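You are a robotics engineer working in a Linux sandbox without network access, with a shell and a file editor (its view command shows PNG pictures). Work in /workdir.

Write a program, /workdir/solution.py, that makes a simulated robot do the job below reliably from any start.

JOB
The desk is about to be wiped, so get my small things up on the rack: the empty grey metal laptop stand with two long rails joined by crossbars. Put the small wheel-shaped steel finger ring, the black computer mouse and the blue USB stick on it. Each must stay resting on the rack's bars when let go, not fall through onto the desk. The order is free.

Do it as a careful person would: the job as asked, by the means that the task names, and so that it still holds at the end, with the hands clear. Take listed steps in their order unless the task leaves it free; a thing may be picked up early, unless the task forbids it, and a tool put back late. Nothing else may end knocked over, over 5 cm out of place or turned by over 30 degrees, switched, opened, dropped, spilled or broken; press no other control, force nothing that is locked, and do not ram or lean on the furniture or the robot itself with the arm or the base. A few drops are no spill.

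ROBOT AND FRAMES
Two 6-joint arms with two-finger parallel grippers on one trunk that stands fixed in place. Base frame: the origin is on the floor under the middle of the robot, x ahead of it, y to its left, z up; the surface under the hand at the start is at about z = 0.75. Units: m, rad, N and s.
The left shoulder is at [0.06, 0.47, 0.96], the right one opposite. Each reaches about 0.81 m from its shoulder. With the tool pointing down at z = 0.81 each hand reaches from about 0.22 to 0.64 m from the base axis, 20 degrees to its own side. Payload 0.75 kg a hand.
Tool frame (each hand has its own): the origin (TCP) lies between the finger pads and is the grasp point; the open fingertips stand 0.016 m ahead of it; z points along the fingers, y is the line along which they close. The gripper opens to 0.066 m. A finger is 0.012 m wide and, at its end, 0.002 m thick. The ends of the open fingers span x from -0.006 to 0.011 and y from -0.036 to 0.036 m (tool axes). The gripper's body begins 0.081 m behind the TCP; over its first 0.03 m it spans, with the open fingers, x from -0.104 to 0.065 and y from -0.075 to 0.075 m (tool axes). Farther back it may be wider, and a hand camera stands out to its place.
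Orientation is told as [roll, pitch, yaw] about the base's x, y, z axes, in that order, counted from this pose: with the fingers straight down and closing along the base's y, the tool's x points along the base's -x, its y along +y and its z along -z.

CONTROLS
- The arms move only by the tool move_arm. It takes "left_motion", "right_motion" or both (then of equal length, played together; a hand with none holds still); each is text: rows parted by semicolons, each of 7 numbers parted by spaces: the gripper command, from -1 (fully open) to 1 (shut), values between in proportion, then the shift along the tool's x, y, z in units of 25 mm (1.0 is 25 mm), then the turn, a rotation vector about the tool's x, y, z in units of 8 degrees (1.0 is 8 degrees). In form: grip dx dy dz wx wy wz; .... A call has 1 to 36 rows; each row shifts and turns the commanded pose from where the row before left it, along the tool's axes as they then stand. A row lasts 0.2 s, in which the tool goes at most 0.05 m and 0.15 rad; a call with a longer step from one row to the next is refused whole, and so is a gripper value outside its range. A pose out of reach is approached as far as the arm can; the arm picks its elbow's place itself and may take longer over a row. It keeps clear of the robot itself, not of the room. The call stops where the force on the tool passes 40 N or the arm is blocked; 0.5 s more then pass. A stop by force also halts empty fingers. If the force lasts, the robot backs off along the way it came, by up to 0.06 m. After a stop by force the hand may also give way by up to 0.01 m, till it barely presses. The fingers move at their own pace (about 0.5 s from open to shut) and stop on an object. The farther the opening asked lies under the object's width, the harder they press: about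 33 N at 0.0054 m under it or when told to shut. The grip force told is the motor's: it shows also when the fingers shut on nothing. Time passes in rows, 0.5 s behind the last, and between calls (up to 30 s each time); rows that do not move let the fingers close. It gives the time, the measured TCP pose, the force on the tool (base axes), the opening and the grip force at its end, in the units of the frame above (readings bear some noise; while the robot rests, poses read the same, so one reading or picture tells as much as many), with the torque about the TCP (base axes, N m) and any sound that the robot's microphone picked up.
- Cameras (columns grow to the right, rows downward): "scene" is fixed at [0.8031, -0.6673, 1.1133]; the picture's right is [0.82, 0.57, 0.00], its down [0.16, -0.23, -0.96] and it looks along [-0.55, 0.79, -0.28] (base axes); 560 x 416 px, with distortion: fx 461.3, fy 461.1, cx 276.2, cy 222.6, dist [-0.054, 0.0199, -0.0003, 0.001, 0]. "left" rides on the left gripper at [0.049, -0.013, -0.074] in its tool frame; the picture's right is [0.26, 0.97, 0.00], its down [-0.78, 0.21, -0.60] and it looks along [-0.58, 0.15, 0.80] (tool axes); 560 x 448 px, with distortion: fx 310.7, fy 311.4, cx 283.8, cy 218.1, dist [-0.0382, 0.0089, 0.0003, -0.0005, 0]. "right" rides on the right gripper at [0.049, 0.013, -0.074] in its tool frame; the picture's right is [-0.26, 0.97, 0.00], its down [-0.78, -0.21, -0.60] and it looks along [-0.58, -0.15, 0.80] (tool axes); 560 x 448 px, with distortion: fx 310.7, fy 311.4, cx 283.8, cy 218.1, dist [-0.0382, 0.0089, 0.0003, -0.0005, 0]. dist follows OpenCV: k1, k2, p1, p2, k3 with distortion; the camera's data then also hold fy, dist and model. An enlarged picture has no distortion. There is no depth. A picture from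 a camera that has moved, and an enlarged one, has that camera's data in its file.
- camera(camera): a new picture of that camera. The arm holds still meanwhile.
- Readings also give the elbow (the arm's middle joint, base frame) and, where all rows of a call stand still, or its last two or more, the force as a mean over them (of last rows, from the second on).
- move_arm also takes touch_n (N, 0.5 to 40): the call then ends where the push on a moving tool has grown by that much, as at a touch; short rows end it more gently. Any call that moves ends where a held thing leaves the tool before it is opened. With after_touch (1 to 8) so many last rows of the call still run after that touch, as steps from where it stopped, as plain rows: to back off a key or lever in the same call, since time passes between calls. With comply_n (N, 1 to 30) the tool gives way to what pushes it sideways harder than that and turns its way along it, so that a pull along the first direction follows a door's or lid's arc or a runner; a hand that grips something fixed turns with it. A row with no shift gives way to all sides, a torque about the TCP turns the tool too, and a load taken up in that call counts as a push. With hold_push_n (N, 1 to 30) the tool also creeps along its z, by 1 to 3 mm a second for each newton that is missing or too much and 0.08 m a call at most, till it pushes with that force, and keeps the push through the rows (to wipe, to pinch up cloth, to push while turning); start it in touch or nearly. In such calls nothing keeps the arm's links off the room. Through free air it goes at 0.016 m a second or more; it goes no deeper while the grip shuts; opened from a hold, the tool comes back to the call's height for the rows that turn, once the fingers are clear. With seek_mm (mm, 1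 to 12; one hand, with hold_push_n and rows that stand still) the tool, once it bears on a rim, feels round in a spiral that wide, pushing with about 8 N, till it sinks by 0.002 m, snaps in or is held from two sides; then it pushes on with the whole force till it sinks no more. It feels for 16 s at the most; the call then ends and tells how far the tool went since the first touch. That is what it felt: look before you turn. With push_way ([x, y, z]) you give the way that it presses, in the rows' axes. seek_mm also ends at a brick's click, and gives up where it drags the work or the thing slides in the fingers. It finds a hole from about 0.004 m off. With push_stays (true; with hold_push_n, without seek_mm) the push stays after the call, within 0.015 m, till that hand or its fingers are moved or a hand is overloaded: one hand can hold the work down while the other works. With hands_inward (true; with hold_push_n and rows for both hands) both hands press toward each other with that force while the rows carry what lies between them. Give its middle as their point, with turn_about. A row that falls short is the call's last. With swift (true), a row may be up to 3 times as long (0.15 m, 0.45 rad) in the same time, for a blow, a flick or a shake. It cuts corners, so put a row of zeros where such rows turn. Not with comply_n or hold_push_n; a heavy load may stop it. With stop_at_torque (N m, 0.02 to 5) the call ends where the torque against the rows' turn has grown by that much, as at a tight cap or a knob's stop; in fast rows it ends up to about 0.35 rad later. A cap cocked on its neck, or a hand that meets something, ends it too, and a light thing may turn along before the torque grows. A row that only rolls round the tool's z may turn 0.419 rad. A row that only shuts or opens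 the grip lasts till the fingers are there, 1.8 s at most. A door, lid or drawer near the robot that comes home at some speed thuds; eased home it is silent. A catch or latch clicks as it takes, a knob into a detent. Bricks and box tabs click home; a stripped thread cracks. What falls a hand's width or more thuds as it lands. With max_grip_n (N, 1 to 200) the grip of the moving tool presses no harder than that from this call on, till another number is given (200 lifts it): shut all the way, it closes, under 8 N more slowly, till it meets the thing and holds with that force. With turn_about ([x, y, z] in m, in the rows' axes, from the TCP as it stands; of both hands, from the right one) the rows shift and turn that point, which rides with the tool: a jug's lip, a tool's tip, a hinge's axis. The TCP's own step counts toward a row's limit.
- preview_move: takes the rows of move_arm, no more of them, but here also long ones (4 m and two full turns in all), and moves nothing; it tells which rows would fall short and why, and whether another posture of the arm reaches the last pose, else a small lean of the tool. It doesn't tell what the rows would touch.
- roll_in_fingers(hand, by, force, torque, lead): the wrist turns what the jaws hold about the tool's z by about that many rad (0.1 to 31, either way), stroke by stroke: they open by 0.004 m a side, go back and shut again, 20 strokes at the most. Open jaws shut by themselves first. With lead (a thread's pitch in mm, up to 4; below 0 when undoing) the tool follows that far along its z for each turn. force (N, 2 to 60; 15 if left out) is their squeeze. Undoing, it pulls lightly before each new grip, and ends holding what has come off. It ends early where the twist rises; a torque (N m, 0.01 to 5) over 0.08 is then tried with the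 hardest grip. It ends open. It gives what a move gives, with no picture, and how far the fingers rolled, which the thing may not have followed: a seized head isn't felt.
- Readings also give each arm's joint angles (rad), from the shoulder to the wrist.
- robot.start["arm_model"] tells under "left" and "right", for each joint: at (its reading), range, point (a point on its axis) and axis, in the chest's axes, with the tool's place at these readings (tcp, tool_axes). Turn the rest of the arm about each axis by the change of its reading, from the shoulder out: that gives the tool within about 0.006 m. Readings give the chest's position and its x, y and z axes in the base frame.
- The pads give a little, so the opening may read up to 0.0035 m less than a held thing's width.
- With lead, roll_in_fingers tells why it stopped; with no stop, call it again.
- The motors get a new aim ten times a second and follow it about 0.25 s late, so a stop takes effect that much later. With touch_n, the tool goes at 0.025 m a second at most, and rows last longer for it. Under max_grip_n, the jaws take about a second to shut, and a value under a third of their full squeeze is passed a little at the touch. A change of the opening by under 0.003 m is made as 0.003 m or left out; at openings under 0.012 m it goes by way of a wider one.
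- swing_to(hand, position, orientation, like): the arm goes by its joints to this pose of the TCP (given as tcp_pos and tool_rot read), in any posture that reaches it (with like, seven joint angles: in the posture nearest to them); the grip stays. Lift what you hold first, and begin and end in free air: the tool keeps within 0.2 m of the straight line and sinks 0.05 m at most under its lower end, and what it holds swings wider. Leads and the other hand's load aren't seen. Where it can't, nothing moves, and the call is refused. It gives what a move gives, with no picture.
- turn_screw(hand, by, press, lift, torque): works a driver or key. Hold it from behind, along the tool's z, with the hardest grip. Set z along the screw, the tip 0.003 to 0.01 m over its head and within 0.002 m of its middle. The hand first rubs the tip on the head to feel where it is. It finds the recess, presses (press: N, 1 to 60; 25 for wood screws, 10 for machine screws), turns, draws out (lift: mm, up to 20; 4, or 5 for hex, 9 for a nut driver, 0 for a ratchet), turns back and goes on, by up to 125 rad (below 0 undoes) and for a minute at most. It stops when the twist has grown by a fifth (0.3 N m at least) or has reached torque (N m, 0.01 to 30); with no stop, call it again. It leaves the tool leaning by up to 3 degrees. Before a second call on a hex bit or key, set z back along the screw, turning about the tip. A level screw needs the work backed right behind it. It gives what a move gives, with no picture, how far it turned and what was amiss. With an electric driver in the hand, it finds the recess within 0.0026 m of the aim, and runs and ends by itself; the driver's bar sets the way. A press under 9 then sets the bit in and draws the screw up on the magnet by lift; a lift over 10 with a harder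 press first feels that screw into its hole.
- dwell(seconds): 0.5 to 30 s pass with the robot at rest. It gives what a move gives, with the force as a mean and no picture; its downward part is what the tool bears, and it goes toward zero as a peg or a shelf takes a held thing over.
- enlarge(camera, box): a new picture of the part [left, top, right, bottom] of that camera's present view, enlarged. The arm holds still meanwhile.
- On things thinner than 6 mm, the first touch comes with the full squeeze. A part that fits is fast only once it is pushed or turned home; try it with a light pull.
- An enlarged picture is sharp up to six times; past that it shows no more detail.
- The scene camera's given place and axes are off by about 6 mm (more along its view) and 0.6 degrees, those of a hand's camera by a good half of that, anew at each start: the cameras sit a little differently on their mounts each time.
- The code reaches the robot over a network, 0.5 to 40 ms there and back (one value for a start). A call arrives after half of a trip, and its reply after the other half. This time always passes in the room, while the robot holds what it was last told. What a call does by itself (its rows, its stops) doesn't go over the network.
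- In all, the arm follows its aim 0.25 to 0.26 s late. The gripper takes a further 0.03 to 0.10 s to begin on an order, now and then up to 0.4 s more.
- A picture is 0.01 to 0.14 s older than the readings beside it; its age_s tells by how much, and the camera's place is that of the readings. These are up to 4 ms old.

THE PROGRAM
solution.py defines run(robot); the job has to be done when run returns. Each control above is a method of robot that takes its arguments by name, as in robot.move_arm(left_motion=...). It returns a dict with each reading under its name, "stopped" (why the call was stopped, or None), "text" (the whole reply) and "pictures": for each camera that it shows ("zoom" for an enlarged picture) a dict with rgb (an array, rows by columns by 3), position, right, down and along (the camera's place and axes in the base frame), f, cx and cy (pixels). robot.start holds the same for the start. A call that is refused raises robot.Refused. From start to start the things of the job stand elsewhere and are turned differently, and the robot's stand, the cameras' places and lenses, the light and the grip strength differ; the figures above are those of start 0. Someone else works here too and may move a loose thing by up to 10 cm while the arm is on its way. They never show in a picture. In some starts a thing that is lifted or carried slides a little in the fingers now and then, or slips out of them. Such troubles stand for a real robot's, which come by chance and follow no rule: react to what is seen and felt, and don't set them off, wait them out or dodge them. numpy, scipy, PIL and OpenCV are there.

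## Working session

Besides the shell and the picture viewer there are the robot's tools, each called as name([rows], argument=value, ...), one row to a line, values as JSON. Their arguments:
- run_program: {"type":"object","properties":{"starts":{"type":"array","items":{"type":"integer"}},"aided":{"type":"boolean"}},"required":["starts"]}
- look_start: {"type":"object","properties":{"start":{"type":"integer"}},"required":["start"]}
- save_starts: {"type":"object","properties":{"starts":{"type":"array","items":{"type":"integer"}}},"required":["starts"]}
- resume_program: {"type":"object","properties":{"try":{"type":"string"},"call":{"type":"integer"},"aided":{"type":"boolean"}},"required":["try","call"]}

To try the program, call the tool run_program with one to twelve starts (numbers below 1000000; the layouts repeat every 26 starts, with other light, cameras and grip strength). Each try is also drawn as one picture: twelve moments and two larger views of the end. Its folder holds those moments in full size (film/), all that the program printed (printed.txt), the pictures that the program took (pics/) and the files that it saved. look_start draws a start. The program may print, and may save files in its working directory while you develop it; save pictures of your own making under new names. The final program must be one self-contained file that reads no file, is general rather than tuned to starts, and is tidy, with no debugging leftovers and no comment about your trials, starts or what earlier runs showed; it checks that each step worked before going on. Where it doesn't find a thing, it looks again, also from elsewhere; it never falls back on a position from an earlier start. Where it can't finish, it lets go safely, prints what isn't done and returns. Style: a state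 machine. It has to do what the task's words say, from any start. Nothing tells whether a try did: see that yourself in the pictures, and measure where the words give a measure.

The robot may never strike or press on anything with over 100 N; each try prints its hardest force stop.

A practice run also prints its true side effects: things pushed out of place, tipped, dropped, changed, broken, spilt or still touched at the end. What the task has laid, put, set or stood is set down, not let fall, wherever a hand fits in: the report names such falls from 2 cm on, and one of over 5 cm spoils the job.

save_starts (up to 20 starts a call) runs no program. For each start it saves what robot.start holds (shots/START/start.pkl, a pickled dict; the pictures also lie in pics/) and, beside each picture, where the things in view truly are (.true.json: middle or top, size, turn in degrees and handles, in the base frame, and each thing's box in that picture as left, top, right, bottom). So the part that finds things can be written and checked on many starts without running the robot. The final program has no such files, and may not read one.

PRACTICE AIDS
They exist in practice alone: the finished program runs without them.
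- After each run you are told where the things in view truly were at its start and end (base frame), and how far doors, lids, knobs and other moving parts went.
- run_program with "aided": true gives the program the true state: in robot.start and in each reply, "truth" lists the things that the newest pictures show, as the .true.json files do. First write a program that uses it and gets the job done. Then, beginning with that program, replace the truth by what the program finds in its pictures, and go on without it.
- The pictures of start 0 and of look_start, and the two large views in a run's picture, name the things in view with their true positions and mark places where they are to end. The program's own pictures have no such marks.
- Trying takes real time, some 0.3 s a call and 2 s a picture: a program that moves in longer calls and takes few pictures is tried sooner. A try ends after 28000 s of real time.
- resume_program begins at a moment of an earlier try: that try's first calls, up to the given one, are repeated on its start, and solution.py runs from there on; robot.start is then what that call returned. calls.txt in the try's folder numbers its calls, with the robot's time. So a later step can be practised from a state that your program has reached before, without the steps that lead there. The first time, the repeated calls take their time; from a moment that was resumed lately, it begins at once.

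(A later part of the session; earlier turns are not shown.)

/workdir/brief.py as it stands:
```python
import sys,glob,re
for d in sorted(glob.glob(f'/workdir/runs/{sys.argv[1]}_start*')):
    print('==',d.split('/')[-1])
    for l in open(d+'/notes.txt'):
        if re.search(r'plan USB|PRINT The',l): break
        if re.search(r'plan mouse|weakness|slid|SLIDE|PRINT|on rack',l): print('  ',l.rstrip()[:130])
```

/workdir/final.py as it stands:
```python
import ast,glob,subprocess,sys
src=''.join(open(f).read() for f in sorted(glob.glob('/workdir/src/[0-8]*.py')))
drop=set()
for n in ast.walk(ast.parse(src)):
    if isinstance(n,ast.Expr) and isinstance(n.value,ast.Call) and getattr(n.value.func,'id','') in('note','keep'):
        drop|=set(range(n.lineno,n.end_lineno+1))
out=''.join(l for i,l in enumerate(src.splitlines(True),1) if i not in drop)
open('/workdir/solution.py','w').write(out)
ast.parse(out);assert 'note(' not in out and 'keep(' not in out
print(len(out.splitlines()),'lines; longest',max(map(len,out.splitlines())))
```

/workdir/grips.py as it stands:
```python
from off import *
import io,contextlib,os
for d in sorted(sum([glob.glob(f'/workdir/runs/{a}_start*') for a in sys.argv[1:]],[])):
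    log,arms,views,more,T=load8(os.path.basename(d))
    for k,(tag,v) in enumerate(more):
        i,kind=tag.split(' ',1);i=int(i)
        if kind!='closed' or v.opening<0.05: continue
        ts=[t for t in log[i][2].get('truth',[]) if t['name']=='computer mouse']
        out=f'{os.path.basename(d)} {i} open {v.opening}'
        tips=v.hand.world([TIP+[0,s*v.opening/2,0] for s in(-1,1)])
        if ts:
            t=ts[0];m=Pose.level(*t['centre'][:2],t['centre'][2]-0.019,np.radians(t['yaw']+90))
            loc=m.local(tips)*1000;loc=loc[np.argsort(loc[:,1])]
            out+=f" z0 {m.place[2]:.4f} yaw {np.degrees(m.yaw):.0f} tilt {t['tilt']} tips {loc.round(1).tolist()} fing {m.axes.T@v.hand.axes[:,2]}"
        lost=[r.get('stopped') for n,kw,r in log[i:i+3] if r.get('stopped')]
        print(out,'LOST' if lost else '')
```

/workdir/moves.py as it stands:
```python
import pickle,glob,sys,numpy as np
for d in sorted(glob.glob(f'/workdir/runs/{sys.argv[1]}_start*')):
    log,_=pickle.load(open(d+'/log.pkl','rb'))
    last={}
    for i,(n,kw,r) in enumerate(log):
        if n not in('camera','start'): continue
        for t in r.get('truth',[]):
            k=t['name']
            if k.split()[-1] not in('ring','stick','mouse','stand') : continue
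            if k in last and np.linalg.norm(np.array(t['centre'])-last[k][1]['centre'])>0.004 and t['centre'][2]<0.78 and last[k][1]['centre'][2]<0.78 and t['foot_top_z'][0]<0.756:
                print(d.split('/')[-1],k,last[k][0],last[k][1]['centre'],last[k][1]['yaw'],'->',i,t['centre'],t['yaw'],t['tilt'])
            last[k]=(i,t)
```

run_program(starts=[137,33,141], aided=true)

```text
start 137: the program ran to its end; ended at 328 s after 263 calls; force stops 0; side effects: none; picture: runs/025_start137/film.png
truly, at the start (base frame, m): steel finger ring middle [0.293, 0.17, 0.754], turned 132.0 degrees; laptop stand middle [0.431, -0.02, 0.766], turned -90.0 degrees; computer mouse middle [0.681, 0.149, 0.772], turned -73.0 degrees; usb stick middle [0.401, -0.293, 0.754], turned -89.0 degrees; forward-arrow key middle [0.61, 0.253, 0.778], slid to -0.0 (shut 0.0, open 0.004); grey felt coaster middle [0.53, -0.22, 0.752], turned -90.0 degrees; down-arrow key middle [0.61, 0.275, 0.778], slid to -0.0 (shut 0.0, open 0.004); back-arrow key middle [0.61, 0.294, 0.778], slid to -0.0 (shut 0.0, open 0.004); page-down key middle [0.629, 0.253, 0.78], slid to -0.0 (shut 0.0, open 0.004); up-arrow key middle [0.629, 0.275, 0.78], slid to -0.0 (shut 0.0, open 0.004); second control key middle [0.61, 0.313, 0.778], slid to -0.0 (shut 0.0, open 0.004); earbud case lid middle [0.598, 0.026, 0.774], turned to -0.0 degrees (shut 0.0, open 105.0); page-up key middle [0.648, 0.253, 0.781], slid to -0.0 (shut 0.0, open 0.004); function key middle [0.61, 0.332, 0.778], slid to -0.0 (shut 0.0, open 0.004); second shift key middle [0.629, 0.301, 0.78], slid to -0.0 (shut 0.0, open 0.004); earbud case middle [0.598, 0.026, 0.761], turned -85.0 degrees
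truly, at the end (base frame, m): steel finger ring middle [0.368, 0.053, 0.768], turned 132.0 degrees; laptop stand middle [0.431, -0.02, 0.766], turned -90.0 degrees; computer mouse middle [0.464, -0.022, 0.787], turned -94.0 degrees; usb stick middle [0.384, -0.091, 0.77], turned -1.0 degrees; wooden wrist rest middle [0.544, 0.4, 0.762], turned -90.0 degrees; phone charging plug middle [0.464, 0.591, 0.753], turned -98.0 degrees; grey felt coaster middle [0.53, -0.22, 0.752], turned -90.0 degrees; second alt key middle [0.61, 0.351, 0.778], slid to -0.0 (shut 0.0, open 0.004); space bar middle [0.61, 0.42, 0.778], slid to -0.0 (shut 0.0, open 0.004); function key middle [0.61, 0.332, 0.778], slid to -0.0 (shut 0.0, open 0.004); second control key middle [0.61, 0.313, 0.778], slid to -0.0 (shut 0.0, open 0.004); back-arrow key middle [0.61, 0.294, 0.778], slid to -0.0 (shut 0.0, open 0.004); down-arrow key middle [0.61, 0.275, 0.778], slid to -0.0 (shut 0.0, open 0.004); m key middle [0.629, 0.385, 0.78], slid to -0.0 (shut 0.0, open 0.004); comma key middle [0.629, 0.366, 0.78], slid to -0.0 (shut 0.0, open 0.004); full-stop key middle [0.629, 0.347, 0.78], slid to -0.0 (shut 0.0, open 0.004)
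truly, parts that move: forward-arrow key slides from 0 (shut) to 4 (open) mm: -0 at the start, -0 to -0 on the way, -0 at the end; down-arrow key slides from 0 (shut) to 4 (open) mm: -0 at the start, -0 to -0 on the way, -0 at the end; back-arrow key slides from 0 (shut) to 4 (open) mm: -0 at the start, -0 to -0 on the way, -0 at the end; page-down key slides from 0 (shut) to 4 (open) mm: -0 at the start, -0 to -0 on the way, -0 at the end; up-arrow key slides from 0 (shut) to 4 (open) mm: -0 at the start, -0 to -0 on the way, -0 at the end; second control key slides from 0 (shut) to 4 (open) mm: -0 at the start, -0 to -0 on the way, -0 at the end; earbud case lid turns from 0 (shut) to 105 (open) degrees: -0 at the start, -0 to -0 on the way, -0 at the end; page-up key slides from 0 (shut) to 4 (open) mm: -0 at the start, -0 to -0 on the way, -0 at the end
APPROACH: the USB stick is not where it was
The mouse is on the rack.
The USB stick is on the rack.
The ring is on the rack.

start 33: the program ran to its end; ended at 318 s after 261 calls; force stops 0; side effects: none; picture: runs/025_start33/film.png
truly, at the start (base frame, m): steel finger ring middle [0.293, 0.17, 0.754], turned 132.0 degrees; laptop stand middle [0.431, -0.02, 0.766], turned -90.0 degrees; computer mouse middle [0.681, 0.149, 0.772], turned -73.0 degrees; usb stick middle [0.401, -0.293, 0.754], turned -89.0 degrees; forward-arrow key middle [0.61, 0.253, 0.778], slid to -0.0 (shut 0.0, open 0.004); down-arrow key middle [0.61, 0.275, 0.778], slid to -0.0 (shut 0.0, open 0.004); back-arrow key middle [0.61, 0.294, 0.778], slid to -0.0 (shut 0.0, open 0.004); page-down key middle [0.629, 0.253, 0.78], slid to -0.0 (shut 0.0, open 0.004); second control key middle [0.61, 0.313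, 0.778], slid to -0.0 (shut 0.0, open 0.004); up-arrow key middle [0.629, 0.275, 0.78], slid to -0.0 (shut 0.0, open 0.004); earbud case lid middle [0.598, 0.026, 0.774], turned to -0.0 degrees (shut 0.0, open 105.0); function key middle [0.61, 0.332, 0.778], slid to -0.0 (shut 0.0, open 0.004); second shift key middle [0.629, 0.301, 0.78], slid to -0.0 (shut 0.0, open 0.004); page-up key middle [0.648, 0.253, 0.781], slid to -0.0 (shut 0.0, open 0.004); earbud case middle [0.598, 0.026, 0.761], turned -85.0 degrees; second alt key middle [0.61, 0.351, 0.778], slid to -0.0 (shut 0.0, open 0.004)
truly, at the end (base frame, m): steel finger ring middle [0.371, 0.049, 0.768], turned 132.0 degrees; laptop stand middle [0.431, -0.02, 0.766], turned -90.0 degrees; computer mouse middle [0.465, -0.021, 0.787], turned -91.0 degrees; usb stick middle [0.385, -0.09, 0.77], turned -1.0 degrees; wooden wrist rest middle [0.544, 0.4, 0.762], turned -90.0 degrees; phone charging plug middle [0.464, 0.591, 0.753], turned -98.0 degrees; grey felt coaster middle [0.53, -0.22, 0.752], turned -90.0 degrees; second alt key middle [0.61, 0.351, 0.778], slid to -0.0 (shut 0.0, open 0.004); space bar middle [0.61, 0.42, 0.778], slid to -0.0 (shut 0.0, open 0.004); function key middle [0.61, 0.332, 0.778], slid to -0.0 (shut 0.0, open 0.004); second control key middle [0.61, 0.313, 0.778], slid to -0.0 (shut 0.0, open 0.004); back-arrow key middle [0.61, 0.294, 0.778], slid to -0.0 (shut 0.0, open 0.004); down-arrow key middle [0.61, 0.275, 0.778], slid to -0.0 (shut 0.0, open 0.004); m key middle [0.629, 0.385, 0.78], slid to -0.0 (shut 0.0, open 0.004); comma key middle [0.629, 0.366, 0.78], slid to -0.0 (shut 0.0, open 0.004); n key middle [0.629, 0.404, 0.78], slid to -0.0 (shut 0.0, open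 0.004)
truly, parts that move: forward-arrow key slides from 0 (shut) to 4 (open) mm: -0 at the start, -0 to -0 on the way, -0 at the end; down-arrow key slides from 0 (shut) to 4 (open) mm: -0 at the start, -0 to -0 on the way, -0 at the end; back-arrow key slides from 0 (shut) to 4 (open) mm: -0 at the start, -0 to -0 on the way, -0 at the end; page-down key slides from 0 (shut) to 4 (open) mm: -0 at the start, -0 to -0 on the way, -0 at the end; second control key slides from 0 (shut) to 4 (open) mm: -0 at the start, -0 to -0 on the way, -0 at the end; up-arrow key slides from 0 (shut) to 4 (open) mm: -0 at the start, -0 to -0 on the way, -0 at the end; earbud case lid turns from 0 (shut) to 105 (open) degrees: -0 at the start, -0 to -0 on the way, -0 at the end; function key slides from 0 (shut) to 4 (open) mm: -0 at the start, -0 to -0 on the way, -0 at the end
APPROACH: the USB stick is not where it was
The mouse is on the rack.
The USB stick is on the rack.
The ring is on the rack.

start 141: the program ran to its end; ended at 325 s after 266 calls; force stops 0; side effects: none; picture: runs/025_start141/film.png
truly, at the start (base frame, m): steel finger ring middle [0.309, 0.161, 0.754], turned 169.0 degrees; laptop stand middle [0.341, -0.045, 0.766], turned -92.0 degrees; computer mouse middle [0.631, 0.099, 0.772], turned -73.0 degrees; usb stick middle [0.372, -0.314, 0.754], turned -11.0 degrees; forward-arrow key middle [0.56, 0.203, 0.778], slid to -0.0 (shut 0.0, open 0.004); down-arrow key middle [0.56, 0.225, 0.778], slid to -0.0 (shut 0.0, open 0.004); back-arrow key middle [0.56, 0.244, 0.778], slid to -0.0 (shut 0.0, open 0.004); page-down key middle [0.579, 0.203, 0.78], slid to -0.0 (shut 0.0, open 0.004); second control key middle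 [0.56, 0.263, 0.778], slid to -0.0 (shut 0.0, open 0.004); up-arrow key middle [0.579, 0.225, 0.78], slid to -0.0 (shut 0.0, open 0.004); function key middle [0.56, 0.282, 0.778], slid to -0.0 (shut 0.0, open 0.004); second shift key middle [0.579, 0.251, 0.78], slid to -0.0 (shut 0.0, open 0.004); page-up key middle [0.598, 0.203, 0.781], slid to -0.0 (shut 0.0, open 0.004); earbud case lid middle [0.548, -0.024, 0.774], turned to -0.0 degrees (shut 0.0, open 105.0); second alt key middle [0.56, 0.301, 0.778], slid to -0.0 (shut 0.0, open 0.004); wooden wrist rest middle [0.494, 0.35, 0.762], turned -90.0 degrees
truly, at the end (base frame, m): steel finger ring middle [0.282, 0.029, 0.768], turned 168.0 degrees; laptop stand middle [0.341, -0.045, 0.766], turned -92.0 degrees; computer mouse middle [0.375, -0.047, 0.787], turned -93.0 degrees; usb stick middle [0.291, -0.114, 0.769], turned -1.0 degrees; wooden wrist rest middle [0.494, 0.35, 0.762], turned -90.0 degrees; phone charging plug middle [0.414, 0.541, 0.753], turned -98.0 degrees; grey felt coaster middle [0.48, -0.27, 0.752], turned -90.0 degrees; space bar middle [0.56, 0.37, 0.778], slid to -0.0 (shut 0.0, open 0.004); alt key middle [0.56, 0.442, 0.778], slid to -0.0 (shut 0.0, open 0.004); second alt key middle [0.56, 0.301, 0.778], slid to -0.0 (shut 0.0, open 0.004); menu key middle [0.56, 0.466, 0.778], slid to -0.0 (shut 0.0, open 0.004); function key middle [0.56, 0.282, 0.778], slid to -0.0 (shut 0.0, open 0.004); b key middle [0.579, 0.373, 0.78], slid to -0.0 (shut 0.0, open 0.004); v key middle [0.579, 0.392, 0.78], slid to -0.0 (shut 0.0, open 0.004); n key middle [0.579, 0.354, 0.78], slid to -0.0 (shut 0.0, open 0.004); c key middle [0.579, 0.411, 0.78], slid to -0.0 (shut 0.0, open 0.004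)
truly, parts that move: forward-arrow key slides from 0 (shut) to 4 (open) mm: -0 at the start, -0 to -0 on the way, -0 at the end; down-arrow key slides from 0 (shut) to 4 (open) mm: -0 at the start, -0 to -0 on the way, -0 at the end; back-arrow key slides from 0 (shut) to 4 (open) mm: -0 at the start, -0 to -0 on the way, -0 at the end; page-down key slides from 0 (shut) to 4 (open) mm: -0 at the start, -0 to -0 on the way, -0 at the end; second control key slides from 0 (shut) to 4 (open) mm: -0 at the start, -0 to -0 on the way, -0 at the end; up-arrow key slides from 0 (shut) to 4 (open) mm: -0 at the start, -0 to -0 on the way, -0 at the end; function key slides from 0 (shut) to 4 (open) mm: -0 at the start, -0 to -0 on the way, -0 at the end; second shift key slides from 0 (shut) to 4 (open) mm: -0 at the start, -0 to -0 on the way, -0 at the end
The mouse is on the rack.
The USB stick is on the rack.
The ring is on the rack.
```

```bash
cd /workdir && python brief.py 025; python grips.py 025 | cut -c1-150; python moves.py 025
```

```text
== 025_start137
   [74] on rack [251.0671 169.9654 -29.2911] [17.049   3.7309] -1.0
   [74] plan mouse left 10.9 goal [ 0.037   0.     -0.0024] 0 -0.018 0 pick rpy [-12. -34.  24.]
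   [92] weakness 1.4074
   [116] on rack [37.2413 -1.6896 -1.2622] [-3.8794  0.4172] 0.0231
   [125] on rack [ -29.2924 -273.5468  -16.8954] [-88.7134   3.8235] -1.0
== 025_start141
   [74] on rack [285.8388 153.9761 -30.6019] [18.5629  3.6405] -1.0
   [74] plan mouse left 7.0 goal [ 0.037   0.     -0.0024] 0 -0.011 0 pick rpy [-12. -29.  23.]
   [92] weakness 3.9217
   [92] -- SLIDE
   [95]    slid [-0.1412 -1.1499  0.6618]
   [107] on rack [249.9422 160.5922 -28.5295] [18.815   3.6954] -1.0
   [107] plan mouse left 2.7 goal [ 0.037   0.     -0.0024] 0 -0.011 0 pick rpy [ -6. -24.  20.]
   [128] weakness 0.0764
   [152] on rack [38.4559 -1.5486 -2.3186] [-1.4999  0.7271] 0.0231
   [161] on rack [  39.6539 -267.7186  -19.2734] [-9.4611  3.4082] -1.0
== 025_start33
   [74] on rack [250.3107 170.4355 -29.3729] [17.1392  3.6615] -1.0
   [74] plan mouse left 9.9 goal [ 0.037   0.     -0.0024] 0 -0.011 0 pick rpy [-12. -34.  24.]
   [94] weakness 1.4751
   [118] on rack [38.3742 -1.2238 -1.2593] [-0.9734  0.2493] 0.0231
   [127] on rack [ -29.5111 -273.6701  -14.773 ] [-88.9633   3.6844] -1.0
025_start137 92 open 0.0603 z0 0.7530 yaw 17 tilt 1 tips [[-12.3, -26.0, 14.5], [-13.6, 33.4, 4.5]] fing [ 0.593  -0.1208 -0.7961] 
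025_start141 92 open 0.0592 z0 0.7530 yaw 18 tilt 0 tips [[-7.9, -22.4, 16.8], [-8.0, 35.9, 6.7]] fing [ 0.4934 -0.1479 -0.8572] 
025_start141 128 open 0.0599 z0 0.7530 yaw 17 tilt 0 tips [[-5.9, -24.2, 8.1], [-7.7, 35.4, 2.7]] fing [ 0.4088 -0.0697 -0.91  ] 
025_start33 94 open 0.0602 z0 0.7530 yaw 16 tilt 0 tips [[-8.1, -26.5, 14.6], [-8.7, 32.9, 4.5]] fing [ 0.5636 -0.1331 -0.8153] 
025_start137 usb stick 129 [0.401, -0.293, 0.754] -89.0 -> 133 [0.435, -0.336, 0.754] -86.0 0
025_start141 computer mouse 92 [0.631, 0.1, 0.772] -72.0 -> 102 [0.595, 0.107, 0.772] -73.0 0
025_start33 usb stick 126 [0.401, -0.293, 0.754] -89.0 -> 131 [0.418, -0.347, 0.754] -90.0 0
```

```bash
cd /workdir && python final.py && python -c "import solution" && cp solution.py clean_026.py && md5sum solution.py
```

```text
1589 lines; longest 119
ed2a449faca2911cf7154e6843743366  solution.py
```

run_program(starts=[142,143,144,145,146,147,148,149,150,151,152,153])

```text
start 142: the program ran to its end; ended at 312 s after 242 calls; force stops 0; side effects: none; picture: runs/026_start142/film.png
truly, at the start (base frame, m): steel finger ring middle [0.305, 0.208, 0.754], turned 123.0 degrees; laptop stand middle [0.381, 0.03, 0.766], turned -90.0 degrees; computer mouse middle [0.631, 0.199, 0.772], turned -73.0 degrees; usb stick middle [0.303, -0.242, 0.754], turned 96.0 degrees; grey felt coaster middle [0.48, -0.17, 0.752], turned -90.0 degrees; forward-arrow key middle [0.56, 0.303, 0.778], slid to -0.0 (shut 0.0, open 0.004); down-arrow key middle [0.56, 0.325, 0.778], slid to -0.0 (shut 0.0, open 0.004); back-arrow key middle [0.56, 0.344, 0.778], slid to -0.0 (shut 0.0, open 0.004); page-down key middle [0.579, 0.303, 0.78], slid to -0.0 (shut 0.0, open 0.004);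 second control key middle [0.56, 0.363, 0.778], slid to -0.0 (shut 0.0, open 0.004); up-arrow key middle [0.579, 0.325, 0.78], slid to -0.0 (shut 0.0, open 0.004); function key middle [0.56, 0.382, 0.778], slid to -0.0 (shut 0.0, open 0.004); second shift key middle [0.579, 0.351, 0.78], slid to -0.0 (shut 0.0, open 0.004); page-up key middle [0.598, 0.303, 0.781], slid to -0.0 (shut 0.0, open 0.004); second alt key middle [0.56, 0.401, 0.778], slid to -0.0 (shut 0.0, open 0.004); slash key middle [0.579, 0.378, 0.78], slid to -0.0 (shut 0.0, open 0.004)
truly, at the end (base frame, m): steel finger ring middle [0.321, 0.1, 0.768], turned 121.0 degrees; laptop stand middle [0.381, 0.03, 0.766], turned -90.0 degrees; computer mouse middle [0.414, 0.027, 0.787], turned -91.0 degrees; usb stick middle [0.335, -0.043, 0.77], turned 0.0 degrees; wooden wrist rest middle [0.494, 0.45, 0.762], turned -90.0 degrees; down-arrow key middle [0.56, 0.325, 0.778], slid to -0.0 (shut 0.0, open 0.004); forward-arrow key middle [0.56, 0.303, 0.778], slid to -0.0 (shut 0.0, open 0.004); space bar middle [0.56, 0.47, 0.778], slid to -0.0 (shut 0.0, open 0.004); second shift key middle [0.579, 0.351, 0.78], slid to -0.0 (shut 0.0, open 0.004); up-arrow key middle [0.579, 0.325, 0.78], slid to -0.0 (shut 0.0, open 0.004); grey felt coaster middle [0.48, -0.17, 0.752], turned -90.0 degrees; page-down key middle [0.579, 0.303, 0.78], slid to -0.0 (shut 0.0, open 0.004); phone charging plug middle [0.414, 0.641, 0.753], turned -98.0 degrees; enter key middle [0.598, 0.337, 0.781], slid to -0.0 (shut 0.0, open 0.004); page-up key middle [0.598, 0.303, 0.781], slid to -0.0 (shut 0.0, open 0.004); desk mat middle [0.59, 0.405, 0.751], turned -90.0 degrees
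truly, parts that move: forward-arrow key slides from 0 (shut) to 4 (open) mm: -0 at the start, -0 to -0 on the way, -0 at the end; down-arrow key slides from 0 (shut) to 4 (open) mm: -0 at the start, -0 to -0 on the way, -0 at the end; back-arrow key slides from 0 (shut) to 4 (open) mm: -0 at the start, -0 to -0 on the way, -0 at the end; page-down key slides from 0 (shut) to 4 (open) mm: -0 at the start, -0 to -0 on the way, -0 at the end; second control key slides from 0 (shut) to 4 (open) mm: -0 at the start, -0 to -0 on the way, -0 at the end; up-arrow key slides from 0 (shut) to 4 (open) mm: -0 at the start, -0 to -0 on the way, -0 at the end; function key slides from 0 (shut) to 4 (open) mm: -0 at the start, -0 to -0 on the way, -0 at the end; second shift key slides from 0 (shut) to 4 (open) mm: -0 at the start, -0 to -0 on the way, -0 at the end
APPROACH: the USB stick is not where it was
The mouse is on the rack.
The USB stick is on the rack.
The ring is on the rack.

start 143: the program ran to its end; ended at 366 s after 299 calls; force stops 0; side effects: none; picture: runs/026_start143/film.png
truly, at the start (base frame, m): steel finger ring middle [0.321, 0.153, 0.754], turned 5.0 degrees; laptop stand middle [0.346, -0.08, 0.766], turned -96.0 degrees; computer mouse middle [0.631, 0.099, 0.772], turned -73.0 degrees; usb stick middle [0.302, -0.307, 0.754], turned 74.0 degrees; grey felt coaster middle [0.48, -0.27, 0.752], turned -90.0 degrees; earbud case lid middle [0.548, -0.024, 0.774], turned to -0.0 degrees (shut 0.0, open 105.0); earbud case middle [0.548, -0.024, 0.761], turned -85.0 degrees; forward-arrow key middle [0.56, 0.203, 0.778], slid to -0.0 (shut 0.0, open 0.004); down-arrow key middle [0.56, 0.225, 0.778], slid to -0.0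 (shut 0.0, open 0.004); page-down key middle [0.579, 0.203, 0.78], slid to -0.0 (shut 0.0, open 0.004); back-arrow key middle [0.56, 0.244, 0.778], slid to -0.0 (shut 0.0, open 0.004); up-arrow key middle [0.579, 0.225, 0.78], slid to -0.0 (shut 0.0, open 0.004); page-up key middle [0.598, 0.203, 0.781], slid to -0.0 (shut 0.0, open 0.004); second control key middle [0.56, 0.263, 0.778], slid to -0.0 (shut 0.0, open 0.004); pink eraser middle [0.643, -0.069, 0.759], turned -80.0 degrees; hair dryer switch middle [0.707, -0.124, 0.802], slid to 0.0 (shut 0.0, open 0.014)
truly, at the end (base frame, m): steel finger ring middle [0.294, -0.003, 0.771], turned -4.0 degrees; laptop stand middle [0.346, -0.08, 0.766], turned -96.0 degrees; computer mouse middle [0.382, -0.087, 0.786], turned -97.0 degrees; usb stick middle [0.294, -0.146, 0.769], turned -5.0 degrees; wooden wrist rest middle [0.493, 0.35, 0.762], turned -90.0 degrees; grey felt coaster middle [0.48, -0.27, 0.752], turned -90.0 degrees; space bar middle [0.56, 0.371, 0.778], slid to -0.0 (shut 0.0, open 0.004); alt key middle [0.56, 0.442, 0.778], slid to -0.0 (shut 0.0, open 0.004); second alt key middle [0.56, 0.302, 0.778], slid to -0.0 (shut 0.0, open 0.004); menu key middle [0.56, 0.466, 0.778], slid to -0.0 (shut 0.0, open 0.004); function key middle [0.56, 0.282, 0.778], slid to -0.0 (shut 0.0, open 0.004); b key middle [0.579, 0.373, 0.78], slid to -0.0 (shut 0.0, open 0.004); c key middle [0.579, 0.411, 0.78], slid to -0.0 (shut 0.0, open 0.004); second mouse button middle [0.412, -0.106, 0.79], slid to -0.0 (shut 0.0, open 0.001); m key middle [0.579, 0.335, 0.78], slid to -0.0 (shut 0.0, open 0.004); control key middle [0.56, 0.49, 0.778], slid to -0.0 (shut 0.0, open 0.004)
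truly, parts that move: earbud case lid turns from 0 (shut) to 105 (open) degrees: -0 at the start, -0 to -0 on the way, -0 at the end; forward-arrow key slides from 0 (shut) to 4 (open) mm: -0 at the start, -0 to -0 on the way, -0 at the end; down-arrow key slides from 0 (shut) to 4 (open) mm: -0 at the start, -0 to -0 on the way, -0 at the end; page-down key slides from 0 (shut) to 4 (open) mm: -0 at the start, -0 to -0 on the way, -0 at the end; back-arrow key slides from 0 (shut) to 4 (open) mm: -0 at the start, -0 to -0 on the way, -0 at the end; up-arrow key slides from 0 (shut) to 4 (open) mm: -0 at the start, -0 to -0 on the way, -0 at the end; page-up key slides from 0 (shut) to 4 (open) mm: -0 at the start, -0 to -0 on the way, -0 at the end; second control key slides from 0 (shut) to 4 (open) mm: -0 at the start, -0 to -0 on the way, -0 at the end
APPROACH: the USB stick is not where it was
The mouse is on the rack.
The USB stick is on the rack.
The ring is on the rack.

start 144: the program ran to its end; ended at 289 s after 220 calls; force stops 0; side effects: none; picture: runs/026_start144/film.png
truly, at the start (base frame, m): steel finger ring middle [0.29, 0.161, 0.754], turned 121.0 degrees; laptop stand middle [0.381, -0.07, 0.766], turned -90.0 degrees; computer mouse middle [0.631, 0.099, 0.772], turned -73.0 degrees; usb stick middle [0.344, -0.209, 0.754], turned -70.0 degrees; grey felt coaster middle [0.48, -0.27, 0.752], turned -90.0 degrees; earbud case lid middle [0.548, -0.024, 0.774], turned to -0.0 degrees (shut 0.0, open 105.0); earbud case middle [0.548, -0.024, 0.761], turned -85.0 degrees; forward-arrow key middle [0.56, 0.203, 0.778], slid to -0.0 (shut 0.0, open 0.004); down-arrow key middle [0.56, 0.225, 0.778], slid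 to -0.0 (shut 0.0, open 0.004); page-down key middle [0.579, 0.203, 0.78], slid to -0.0 (shut 0.0, open 0.004); back-arrow key middle [0.56, 0.244, 0.778], slid to -0.0 (shut 0.0, open 0.004); up-arrow key middle [0.579, 0.225, 0.78], slid to -0.0 (shut 0.0, open 0.004); pink eraser middle [0.643, -0.069, 0.759], turned -80.0 degrees; second control key middle [0.56, 0.263, 0.778], slid to -0.0 (shut 0.0, open 0.004); page-up key middle [0.598, 0.203, 0.781], slid to -0.0 (shut 0.0, open 0.004); second shift key middle [0.579, 0.251, 0.78], slid to -0.0 (shut 0.0, open 0.004)
truly, at the end (base frame, m): steel finger ring middle [0.323, 0.0, 0.768], turned 121.0 degrees; laptop stand middle [0.381, -0.07, 0.766], turned -90.0 degrees; computer mouse middle [0.411, -0.07, 0.787], turned -91.0 degrees; usb stick middle [0.333, -0.143, 0.77], turned 0.0 degrees; wooden wrist rest middle [0.494, 0.35, 0.762], turned -90.0 degrees; grey felt coaster middle [0.48, -0.27, 0.752], turned -90.0 degrees; space bar middle [0.56, 0.37, 0.778], slid to -0.0 (shut 0.0, open 0.004); alt key middle [0.56, 0.442, 0.778], slid to -0.0 (shut 0.0, open 0.004); b key middle [0.579, 0.373, 0.78], slid to -0.0 (shut 0.0, open 0.004); v key middle [0.579, 0.392, 0.78], slid to -0.0 (shut 0.0, open 0.004); n key middle [0.579, 0.354, 0.78], slid to -0.0 (shut 0.0, open 0.004); c key middle [0.579, 0.411, 0.78], slid to -0.0 (shut 0.0, open 0.004); x key middle [0.579, 0.43, 0.78], slid to -0.0 (shut 0.0, open 0.004); shift key middle [0.579, 0.48, 0.78], slid to -0.0 (shut 0.0, open 0.004); g key middle [0.598, 0.382, 0.781], slid to -0.0 (shut 0.0, open 0.004); h key middle [0.598, 0.363, 0.781], slid to -0.0 (shut 0.0, open 0.004)
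truly, parts that move: earbud case lid turns from 0 (shut) to 105 (open) degrees: -0 at the start, -0 to -0 on the way, -0 at the end; forward-arrow key slides from 0 (shut) to 4 (open) mm: -0 at the start, -0 to -0 on the way, -0 at the end; down-arrow key slides from 0 (shut) to 4 (open) mm: -0 at the start, -0 to -0 on the way, -0 at the end; page-down key slides from 0 (shut) to 4 (open) mm: -0 at the start, -0 to -0 on the way, -0 at the end; back-arrow key slides from 0 (shut) to 4 (open) mm: -0 at the start, -0 to -0 on the way, -0 at the end; up-arrow key slides from 0 (shut) to 4 (open) mm: -0 at the start, -0 to -0 on the way, -0 at the end; second control key slides from 0 (shut) to 4 (open) mm: -0 at the start, -0 to -0 on the way, -0 at the end; page-up key slides from 0 (shut) to 4 (open) mm: -0 at the start, -0 to -0 on the way, -0 at the end
The mouse is on the rack.
The USB stick is on the rack.
The ring is on the rack.

start 145: the program ran to its end; ended at 323 s after 267 calls; force stops 0; side effects: none; picture: runs/026_start145/film.png
truly, at the start (base frame, m): steel finger ring middle [0.302, 0.139, 0.754], turned -69.0 degrees; laptop stand middle [0.35, -0.017, 0.766], turned -85.0 degrees; computer mouse middle [0.631, 0.099, 0.772], turned -73.0 degrees; usb stick middle [0.382, -0.246, 0.754], turned -13.0 degrees; forward-arrow key middle [0.56, 0.203, 0.778], slid to -0.0 (shut 0.0, open 0.004); down-arrow key middle [0.56, 0.225, 0.778], slid to -0.0 (shut 0.0, open 0.004); back-arrow key middle [0.56, 0.244, 0.778], slid to -0.0 (shut 0.0, open 0.004); page-down key middle [0.579, 0.203, 0.78], slid to -0.0 (shut 0.0, open 0.004); second control key middle [0.56, 0.263, 0.778], slid to -0.0 (shut 0.0, open 0.004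); up-arrow key middle [0.579, 0.225, 0.78], slid to -0.0 (shut 0.0, open 0.004); function key middle [0.56, 0.282, 0.778], slid to -0.0 (shut 0.0, open 0.004); second shift key middle [0.579, 0.252, 0.78], slid to -0.0 (shut 0.0, open 0.004); page-up key middle [0.598, 0.203, 0.781], slid to -0.0 (shut 0.0, open 0.004); second alt key middle [0.56, 0.302, 0.778], slid to -0.0 (shut 0.0, open 0.004); slash key middle [0.579, 0.278, 0.78], slid to -0.0 (shut 0.0, open 0.004); enter key middle [0.598, 0.237, 0.781], slid to -0.0 (shut 0.0, open 0.004)
truly, at the end (base frame, m): steel finger ring middle [0.284, 0.051, 0.768], turned -67.0 degrees; laptop stand middle [0.35, -0.017, 0.766], turned -85.0 degrees; computer mouse middle [0.384, -0.014, 0.787], turned -85.0 degrees; usb stick middle [0.311, -0.092, 0.77], turned 5.0 degrees; wooden wrist rest middle [0.493, 0.35, 0.762], turned -90.0 degrees; grey felt coaster middle [0.48, -0.27, 0.752], turned -90.0 degrees; space bar middle [0.56, 0.371, 0.778], slid to -0.0 (shut 0.0, open 0.004); second alt key middle [0.56, 0.302, 0.778], slid to -0.0 (shut 0.0, open 0.004); menu key middle [0.56, 0.466, 0.778], slid to -0.0 (shut 0.0, open 0.004); function key middle [0.56, 0.282, 0.778], slid to -0.0 (shut 0.0, open 0.004); control key middle [0.56, 0.49, 0.778], slid to -0.0 (shut 0.0, open 0.004); m key middle [0.579, 0.335, 0.78], slid to -0.0 (shut 0.0, open 0.004); comma key middle [0.579, 0.316, 0.78], slid to -0.0 (shut 0.0, open 0.004); second control key middle [0.56, 0.263, 0.778], slid to -0.0 (shut 0.0, open 0.004); full-stop key middle [0.579, 0.297, 0.78], slid to -0.0 (shut 0.0, open 0.004); back-arrow key middle [0.56, 0.244, 0.778], slid to -0.0 (shut 0.0, open 0.004)
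truly, parts that move: forward-arrow key slides from 0 (shut) to 4 (open) mm: -0 at the start, -0 to -0 on the way, -0 at the end; down-arrow key slides from 0 (shut) to 4 (open) mm: -0 at the start, -0 to -0 on the way, -0 at the end; back-arrow key slides from 0 (shut) to 4 (open) mm: -0 at the start, -0 to -0 on the way, -0 at the end; page-down key slides from 0 (shut) to 4 (open) mm: -0 at the start, -0 to -0 on the way, -0 at the end; second control key slides from 0 (shut) to 4 (open) mm: -0 at the start, -0 to -0 on the way, -0 at the end; up-arrow key slides from 0 (shut) to 4 (open) mm: -0 at the start, -0 to -0 on the way, -0 at the end; function key slides from 0 (shut) to 4 (open) mm: -0 at the start, -0 to -0 on the way, -0 at the end; second shift key slides from 0 (shut) to 4 (open) mm: -0 at the start, -0 to -0 on the way, -0 at the end
APPROACH: the ring is not where it was
The mouse is on the rack.
The USB stick is on the rack.
The ring is on the rack.

start 146: the program ran to its end; ended at 307 s after 251 calls; force stops 0; side effects: none; picture: runs/026_start146/film.png
truly, at the start (base frame, m): steel finger ring middle [0.421, 0.301, 0.754], turned 112.0 degrees; laptop stand middle [0.419, 0.077, 0.766], turned -100.0 degrees; computer mouse middle [0.681, 0.249, 0.772], turned -73.0 degrees; usb stick middle [0.361, -0.219, 0.754], turned -131.0 degrees; forward-arrow key middle [0.61, 0.353, 0.778], slid to -0.0 (shut 0.0, open 0.004); down-arrow key middle [0.61, 0.375, 0.778], slid to -0.0 (shut 0.0, open 0.004); back-arrow key middle [0.61, 0.394, 0.778], slid to -0.0 (shut 0.0, open 0.004); second control key middle [0.61, 0.413, 0.778], slid to -0.0 (shut 0.0, open 0.004); page-down key middle [0.629, 0.353,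 0.78], slid to -0.0 (shut 0.0, open 0.004); up-arrow key middle [0.629, 0.375, 0.78], slid to -0.0 (shut 0.0, open 0.004); function key middle [0.61, 0.432, 0.778], slid to -0.0 (shut 0.0, open 0.004); wooden wrist rest middle [0.544, 0.5, 0.762], turned -90.0 degrees; second shift key middle [0.629, 0.401, 0.78], slid to -0.0 (shut 0.0, open 0.004); second alt key middle [0.61, 0.451, 0.778], slid to -0.0 (shut 0.0, open 0.004); page-up key middle [0.648, 0.353, 0.781], slid to -0.0 (shut 0.0, open 0.004); slash key middle [0.629, 0.428, 0.78], slid to -0.0 (shut 0.0, open 0.004)
truly, at the end (base frame, m): steel finger ring middle [0.372, 0.159, 0.768], turned 132.0 degrees; laptop stand middle [0.419, 0.077, 0.766], turned -100.0 degrees; computer mouse middle [0.451, 0.071, 0.787], turned -101.0 degrees; usb stick middle [0.364, 0.017, 0.77], turned 169.0 degrees; wooden wrist rest middle [0.544, 0.5, 0.762], turned -90.0 degrees; down-arrow key middle [0.61, 0.375, 0.778], slid to -0.0 (shut 0.0, open 0.004); forward-arrow key middle [0.61, 0.353, 0.778], slid to -0.0 (shut 0.0, open 0.004); up-arrow key middle [0.629, 0.375, 0.78], slid to -0.0 (shut 0.0, open 0.004); second shift key middle [0.629, 0.401, 0.78], slid to -0.0 (shut 0.0, open 0.004); page-down key middle [0.629, 0.353, 0.78], slid to -0.0 (shut 0.0, open 0.004); space bar middle [0.61, 0.52, 0.778], slid to -0.0 (shut 0.0, open 0.004); main mouse button middle [0.486, 0.079, 0.791], slid to -0.0 (shut 0.0, open 0.001); enter key middle [0.648, 0.387, 0.781], slid to -0.0 (shut 0.0, open 0.004); page-up key middle [0.648, 0.353, 0.781], slid to -0.0 (shut 0.0, open 0.004); mouse wheel middle [0.481, 0.066, 0.792], turned to -0.0 degrees (shut 0.0, open 360.0); grey felt coaster middle [0.53,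 -0.12, 0.752], turned -90.0 degrees
truly, parts that move: forward-arrow key slides from 0 (shut) to 4 (open) mm: -0 at the start, -0 to -0 on the way, -0 at the end; down-arrow key slides from 0 (shut) to 4 (open) mm: -0 at the start, -0 to -0 on the way, -0 at the end; back-arrow key slides from 0 (shut) to 4 (open) mm: -0 at the start, -0 to -0 on the way, -0 at the end; second control key slides from 0 (shut) to 4 (open) mm: -0 at the start, -0 to -0 on the way, -0 at the end; page-down key slides from 0 (shut) to 4 (open) mm: -0 at the start, -0 to -0 on the way, -0 at the end; up-arrow key slides from 0 (shut) to 4 (open) mm: -0 at the start, -0 to -0 on the way, -0 at the end; function key slides from 0 (shut) to 4 (open) mm: -0 at the start, -0 to -0 on the way, -0 at the end; second shift key slides from 0 (shut) to 4 (open) mm: -0 at the start, -0 to -0 on the way, -0 at the end
APPROACH: the ring is not where it was
The mouse is on the rack.
The USB stick is on the rack.
The ring is on the rack.

start 147: the program ran to its end; ended at 275 s after 215 calls; force stops 0; side effects: none; picture: runs/026_start147/film.png
truly, at the start (base frame, m): steel finger ring middle [0.339, 0.263, 0.754], turned -7.0 degrees; laptop stand middle [0.374, 0.023, 0.766], turned -98.0 degrees; computer mouse middle [0.631, 0.199, 0.772], turned -73.0 degrees; usb stick middle [0.31, -0.231, 0.754], turned 22.0 degrees; forward-arrow key middle [0.56, 0.303, 0.778], slid to -0.0 (shut 0.0, open 0.004); down-arrow key middle [0.56, 0.325, 0.778], slid to -0.0 (shut 0.0, open 0.004); back-arrow key middle [0.56, 0.344, 0.778], slid to -0.0 (shut 0.0, open 0.004); page-down key middle [0.579, 0.303, 0.78], slid to -0.0 (shut 0.0, open 0.004); up-arrow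 key middle [0.579, 0.325, 0.78], slid to -0.0 (shut 0.0, open 0.004); second control key middle [0.56, 0.363, 0.778], slid to -0.0 (shut 0.0, open 0.004); second shift key middle [0.579, 0.352, 0.78], slid to -0.0 (shut 0.0, open 0.004); page-up key middle [0.598, 0.303, 0.781], slid to -0.0 (shut 0.0, open 0.004); function key middle [0.56, 0.382, 0.778], slid to -0.0 (shut 0.0, open 0.004); enter key middle [0.598, 0.337, 0.781], slid to -0.0 (shut 0.0, open 0.004); second alt key middle [0.56, 0.402, 0.778], slid to -0.0 (shut 0.0, open 0.004); slash key middle [0.579, 0.378, 0.78], slid to -0.0 (shut 0.0, open 0.004)
truly, at the end (base frame, m): steel finger ring middle [0.323, 0.103, 0.768], turned -9.0 degrees; laptop stand middle [0.374, 0.023, 0.766], turned -98.0 degrees; computer mouse middle [0.407, 0.018, 0.787], turned -99.0 degrees; usb stick middle [0.317, -0.04, 0.77], turned -8.0 degrees; wooden wrist rest middle [0.493, 0.45, 0.762], turned -90.0 degrees; second control key middle [0.56, 0.363, 0.778], slid to -0.0 (shut 0.0, open 0.004); back-arrow key middle [0.56, 0.344, 0.778], slid to -0.0 (shut 0.0, open 0.004); down-arrow key middle [0.56, 0.325, 0.778], slid to -0.0 (shut 0.0, open 0.004); forward-arrow key middle [0.56, 0.303, 0.778], slid to -0.0 (shut 0.0, open 0.004); second shift key middle [0.579, 0.352, 0.78], slid to -0.0 (shut 0.0, open 0.004); up-arrow key middle [0.579, 0.325, 0.78], slid to -0.0 (shut 0.0, open 0.004); page-down key middle [0.579, 0.303, 0.78], slid to -0.0 (shut 0.0, open 0.004); grey felt coaster middle [0.48, -0.17, 0.752], turned -90.0 degrees; enter key middle [0.598, 0.337, 0.781], slid to -0.0 (shut 0.0, open 0.004); phone charging plug middle [0.413, 0.641, 0.753], turned -98.0 degrees; page-up key middle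 [0.598, 0.303, 0.781], slid to -0.0 (shut 0.0, open 0.004)
truly, parts that move: forward-arrow key slides from 0 (shut) to 4 (open) mm: -0 at the start, -0 to -0 on the way, -0 at the end; down-arrow key slides from 0 (shut) to 4 (open) mm: -0 at the start, -0 to -0 on the way, -0 at the end; back-arrow key slides from 0 (shut) to 4 (open) mm: -0 at the start, -0 to -0 on the way, -0 at the end; page-down key slides from 0 (shut) to 4 (open) mm: -0 at the start, -0 to -0 on the way, -0 at the end; up-arrow key slides from 0 (shut) to 4 (open) mm: -0 at the start, -0 to -0 on the way, -0 at the end; second control key slides from 0 (shut) to 4 (open) mm: -0 at the start, -0 to -0 on the way, -0 at the end; second shift key slides from 0 (shut) to 4 (open) mm: -0 at the start, -0 to -0 on the way, -0 at the end; page-up key slides from 0 (shut) to 4 (open) mm: -0 at the start, -0 to -0 on the way, -0 at the end
The mouse is on the rack.
The USB stick is on the rack.
The ring is on the rack.

start 148: the program ran to its end; ended at 275 s after 212 calls; force stops 0; side effects: none; picture: runs/026_start148/film.png
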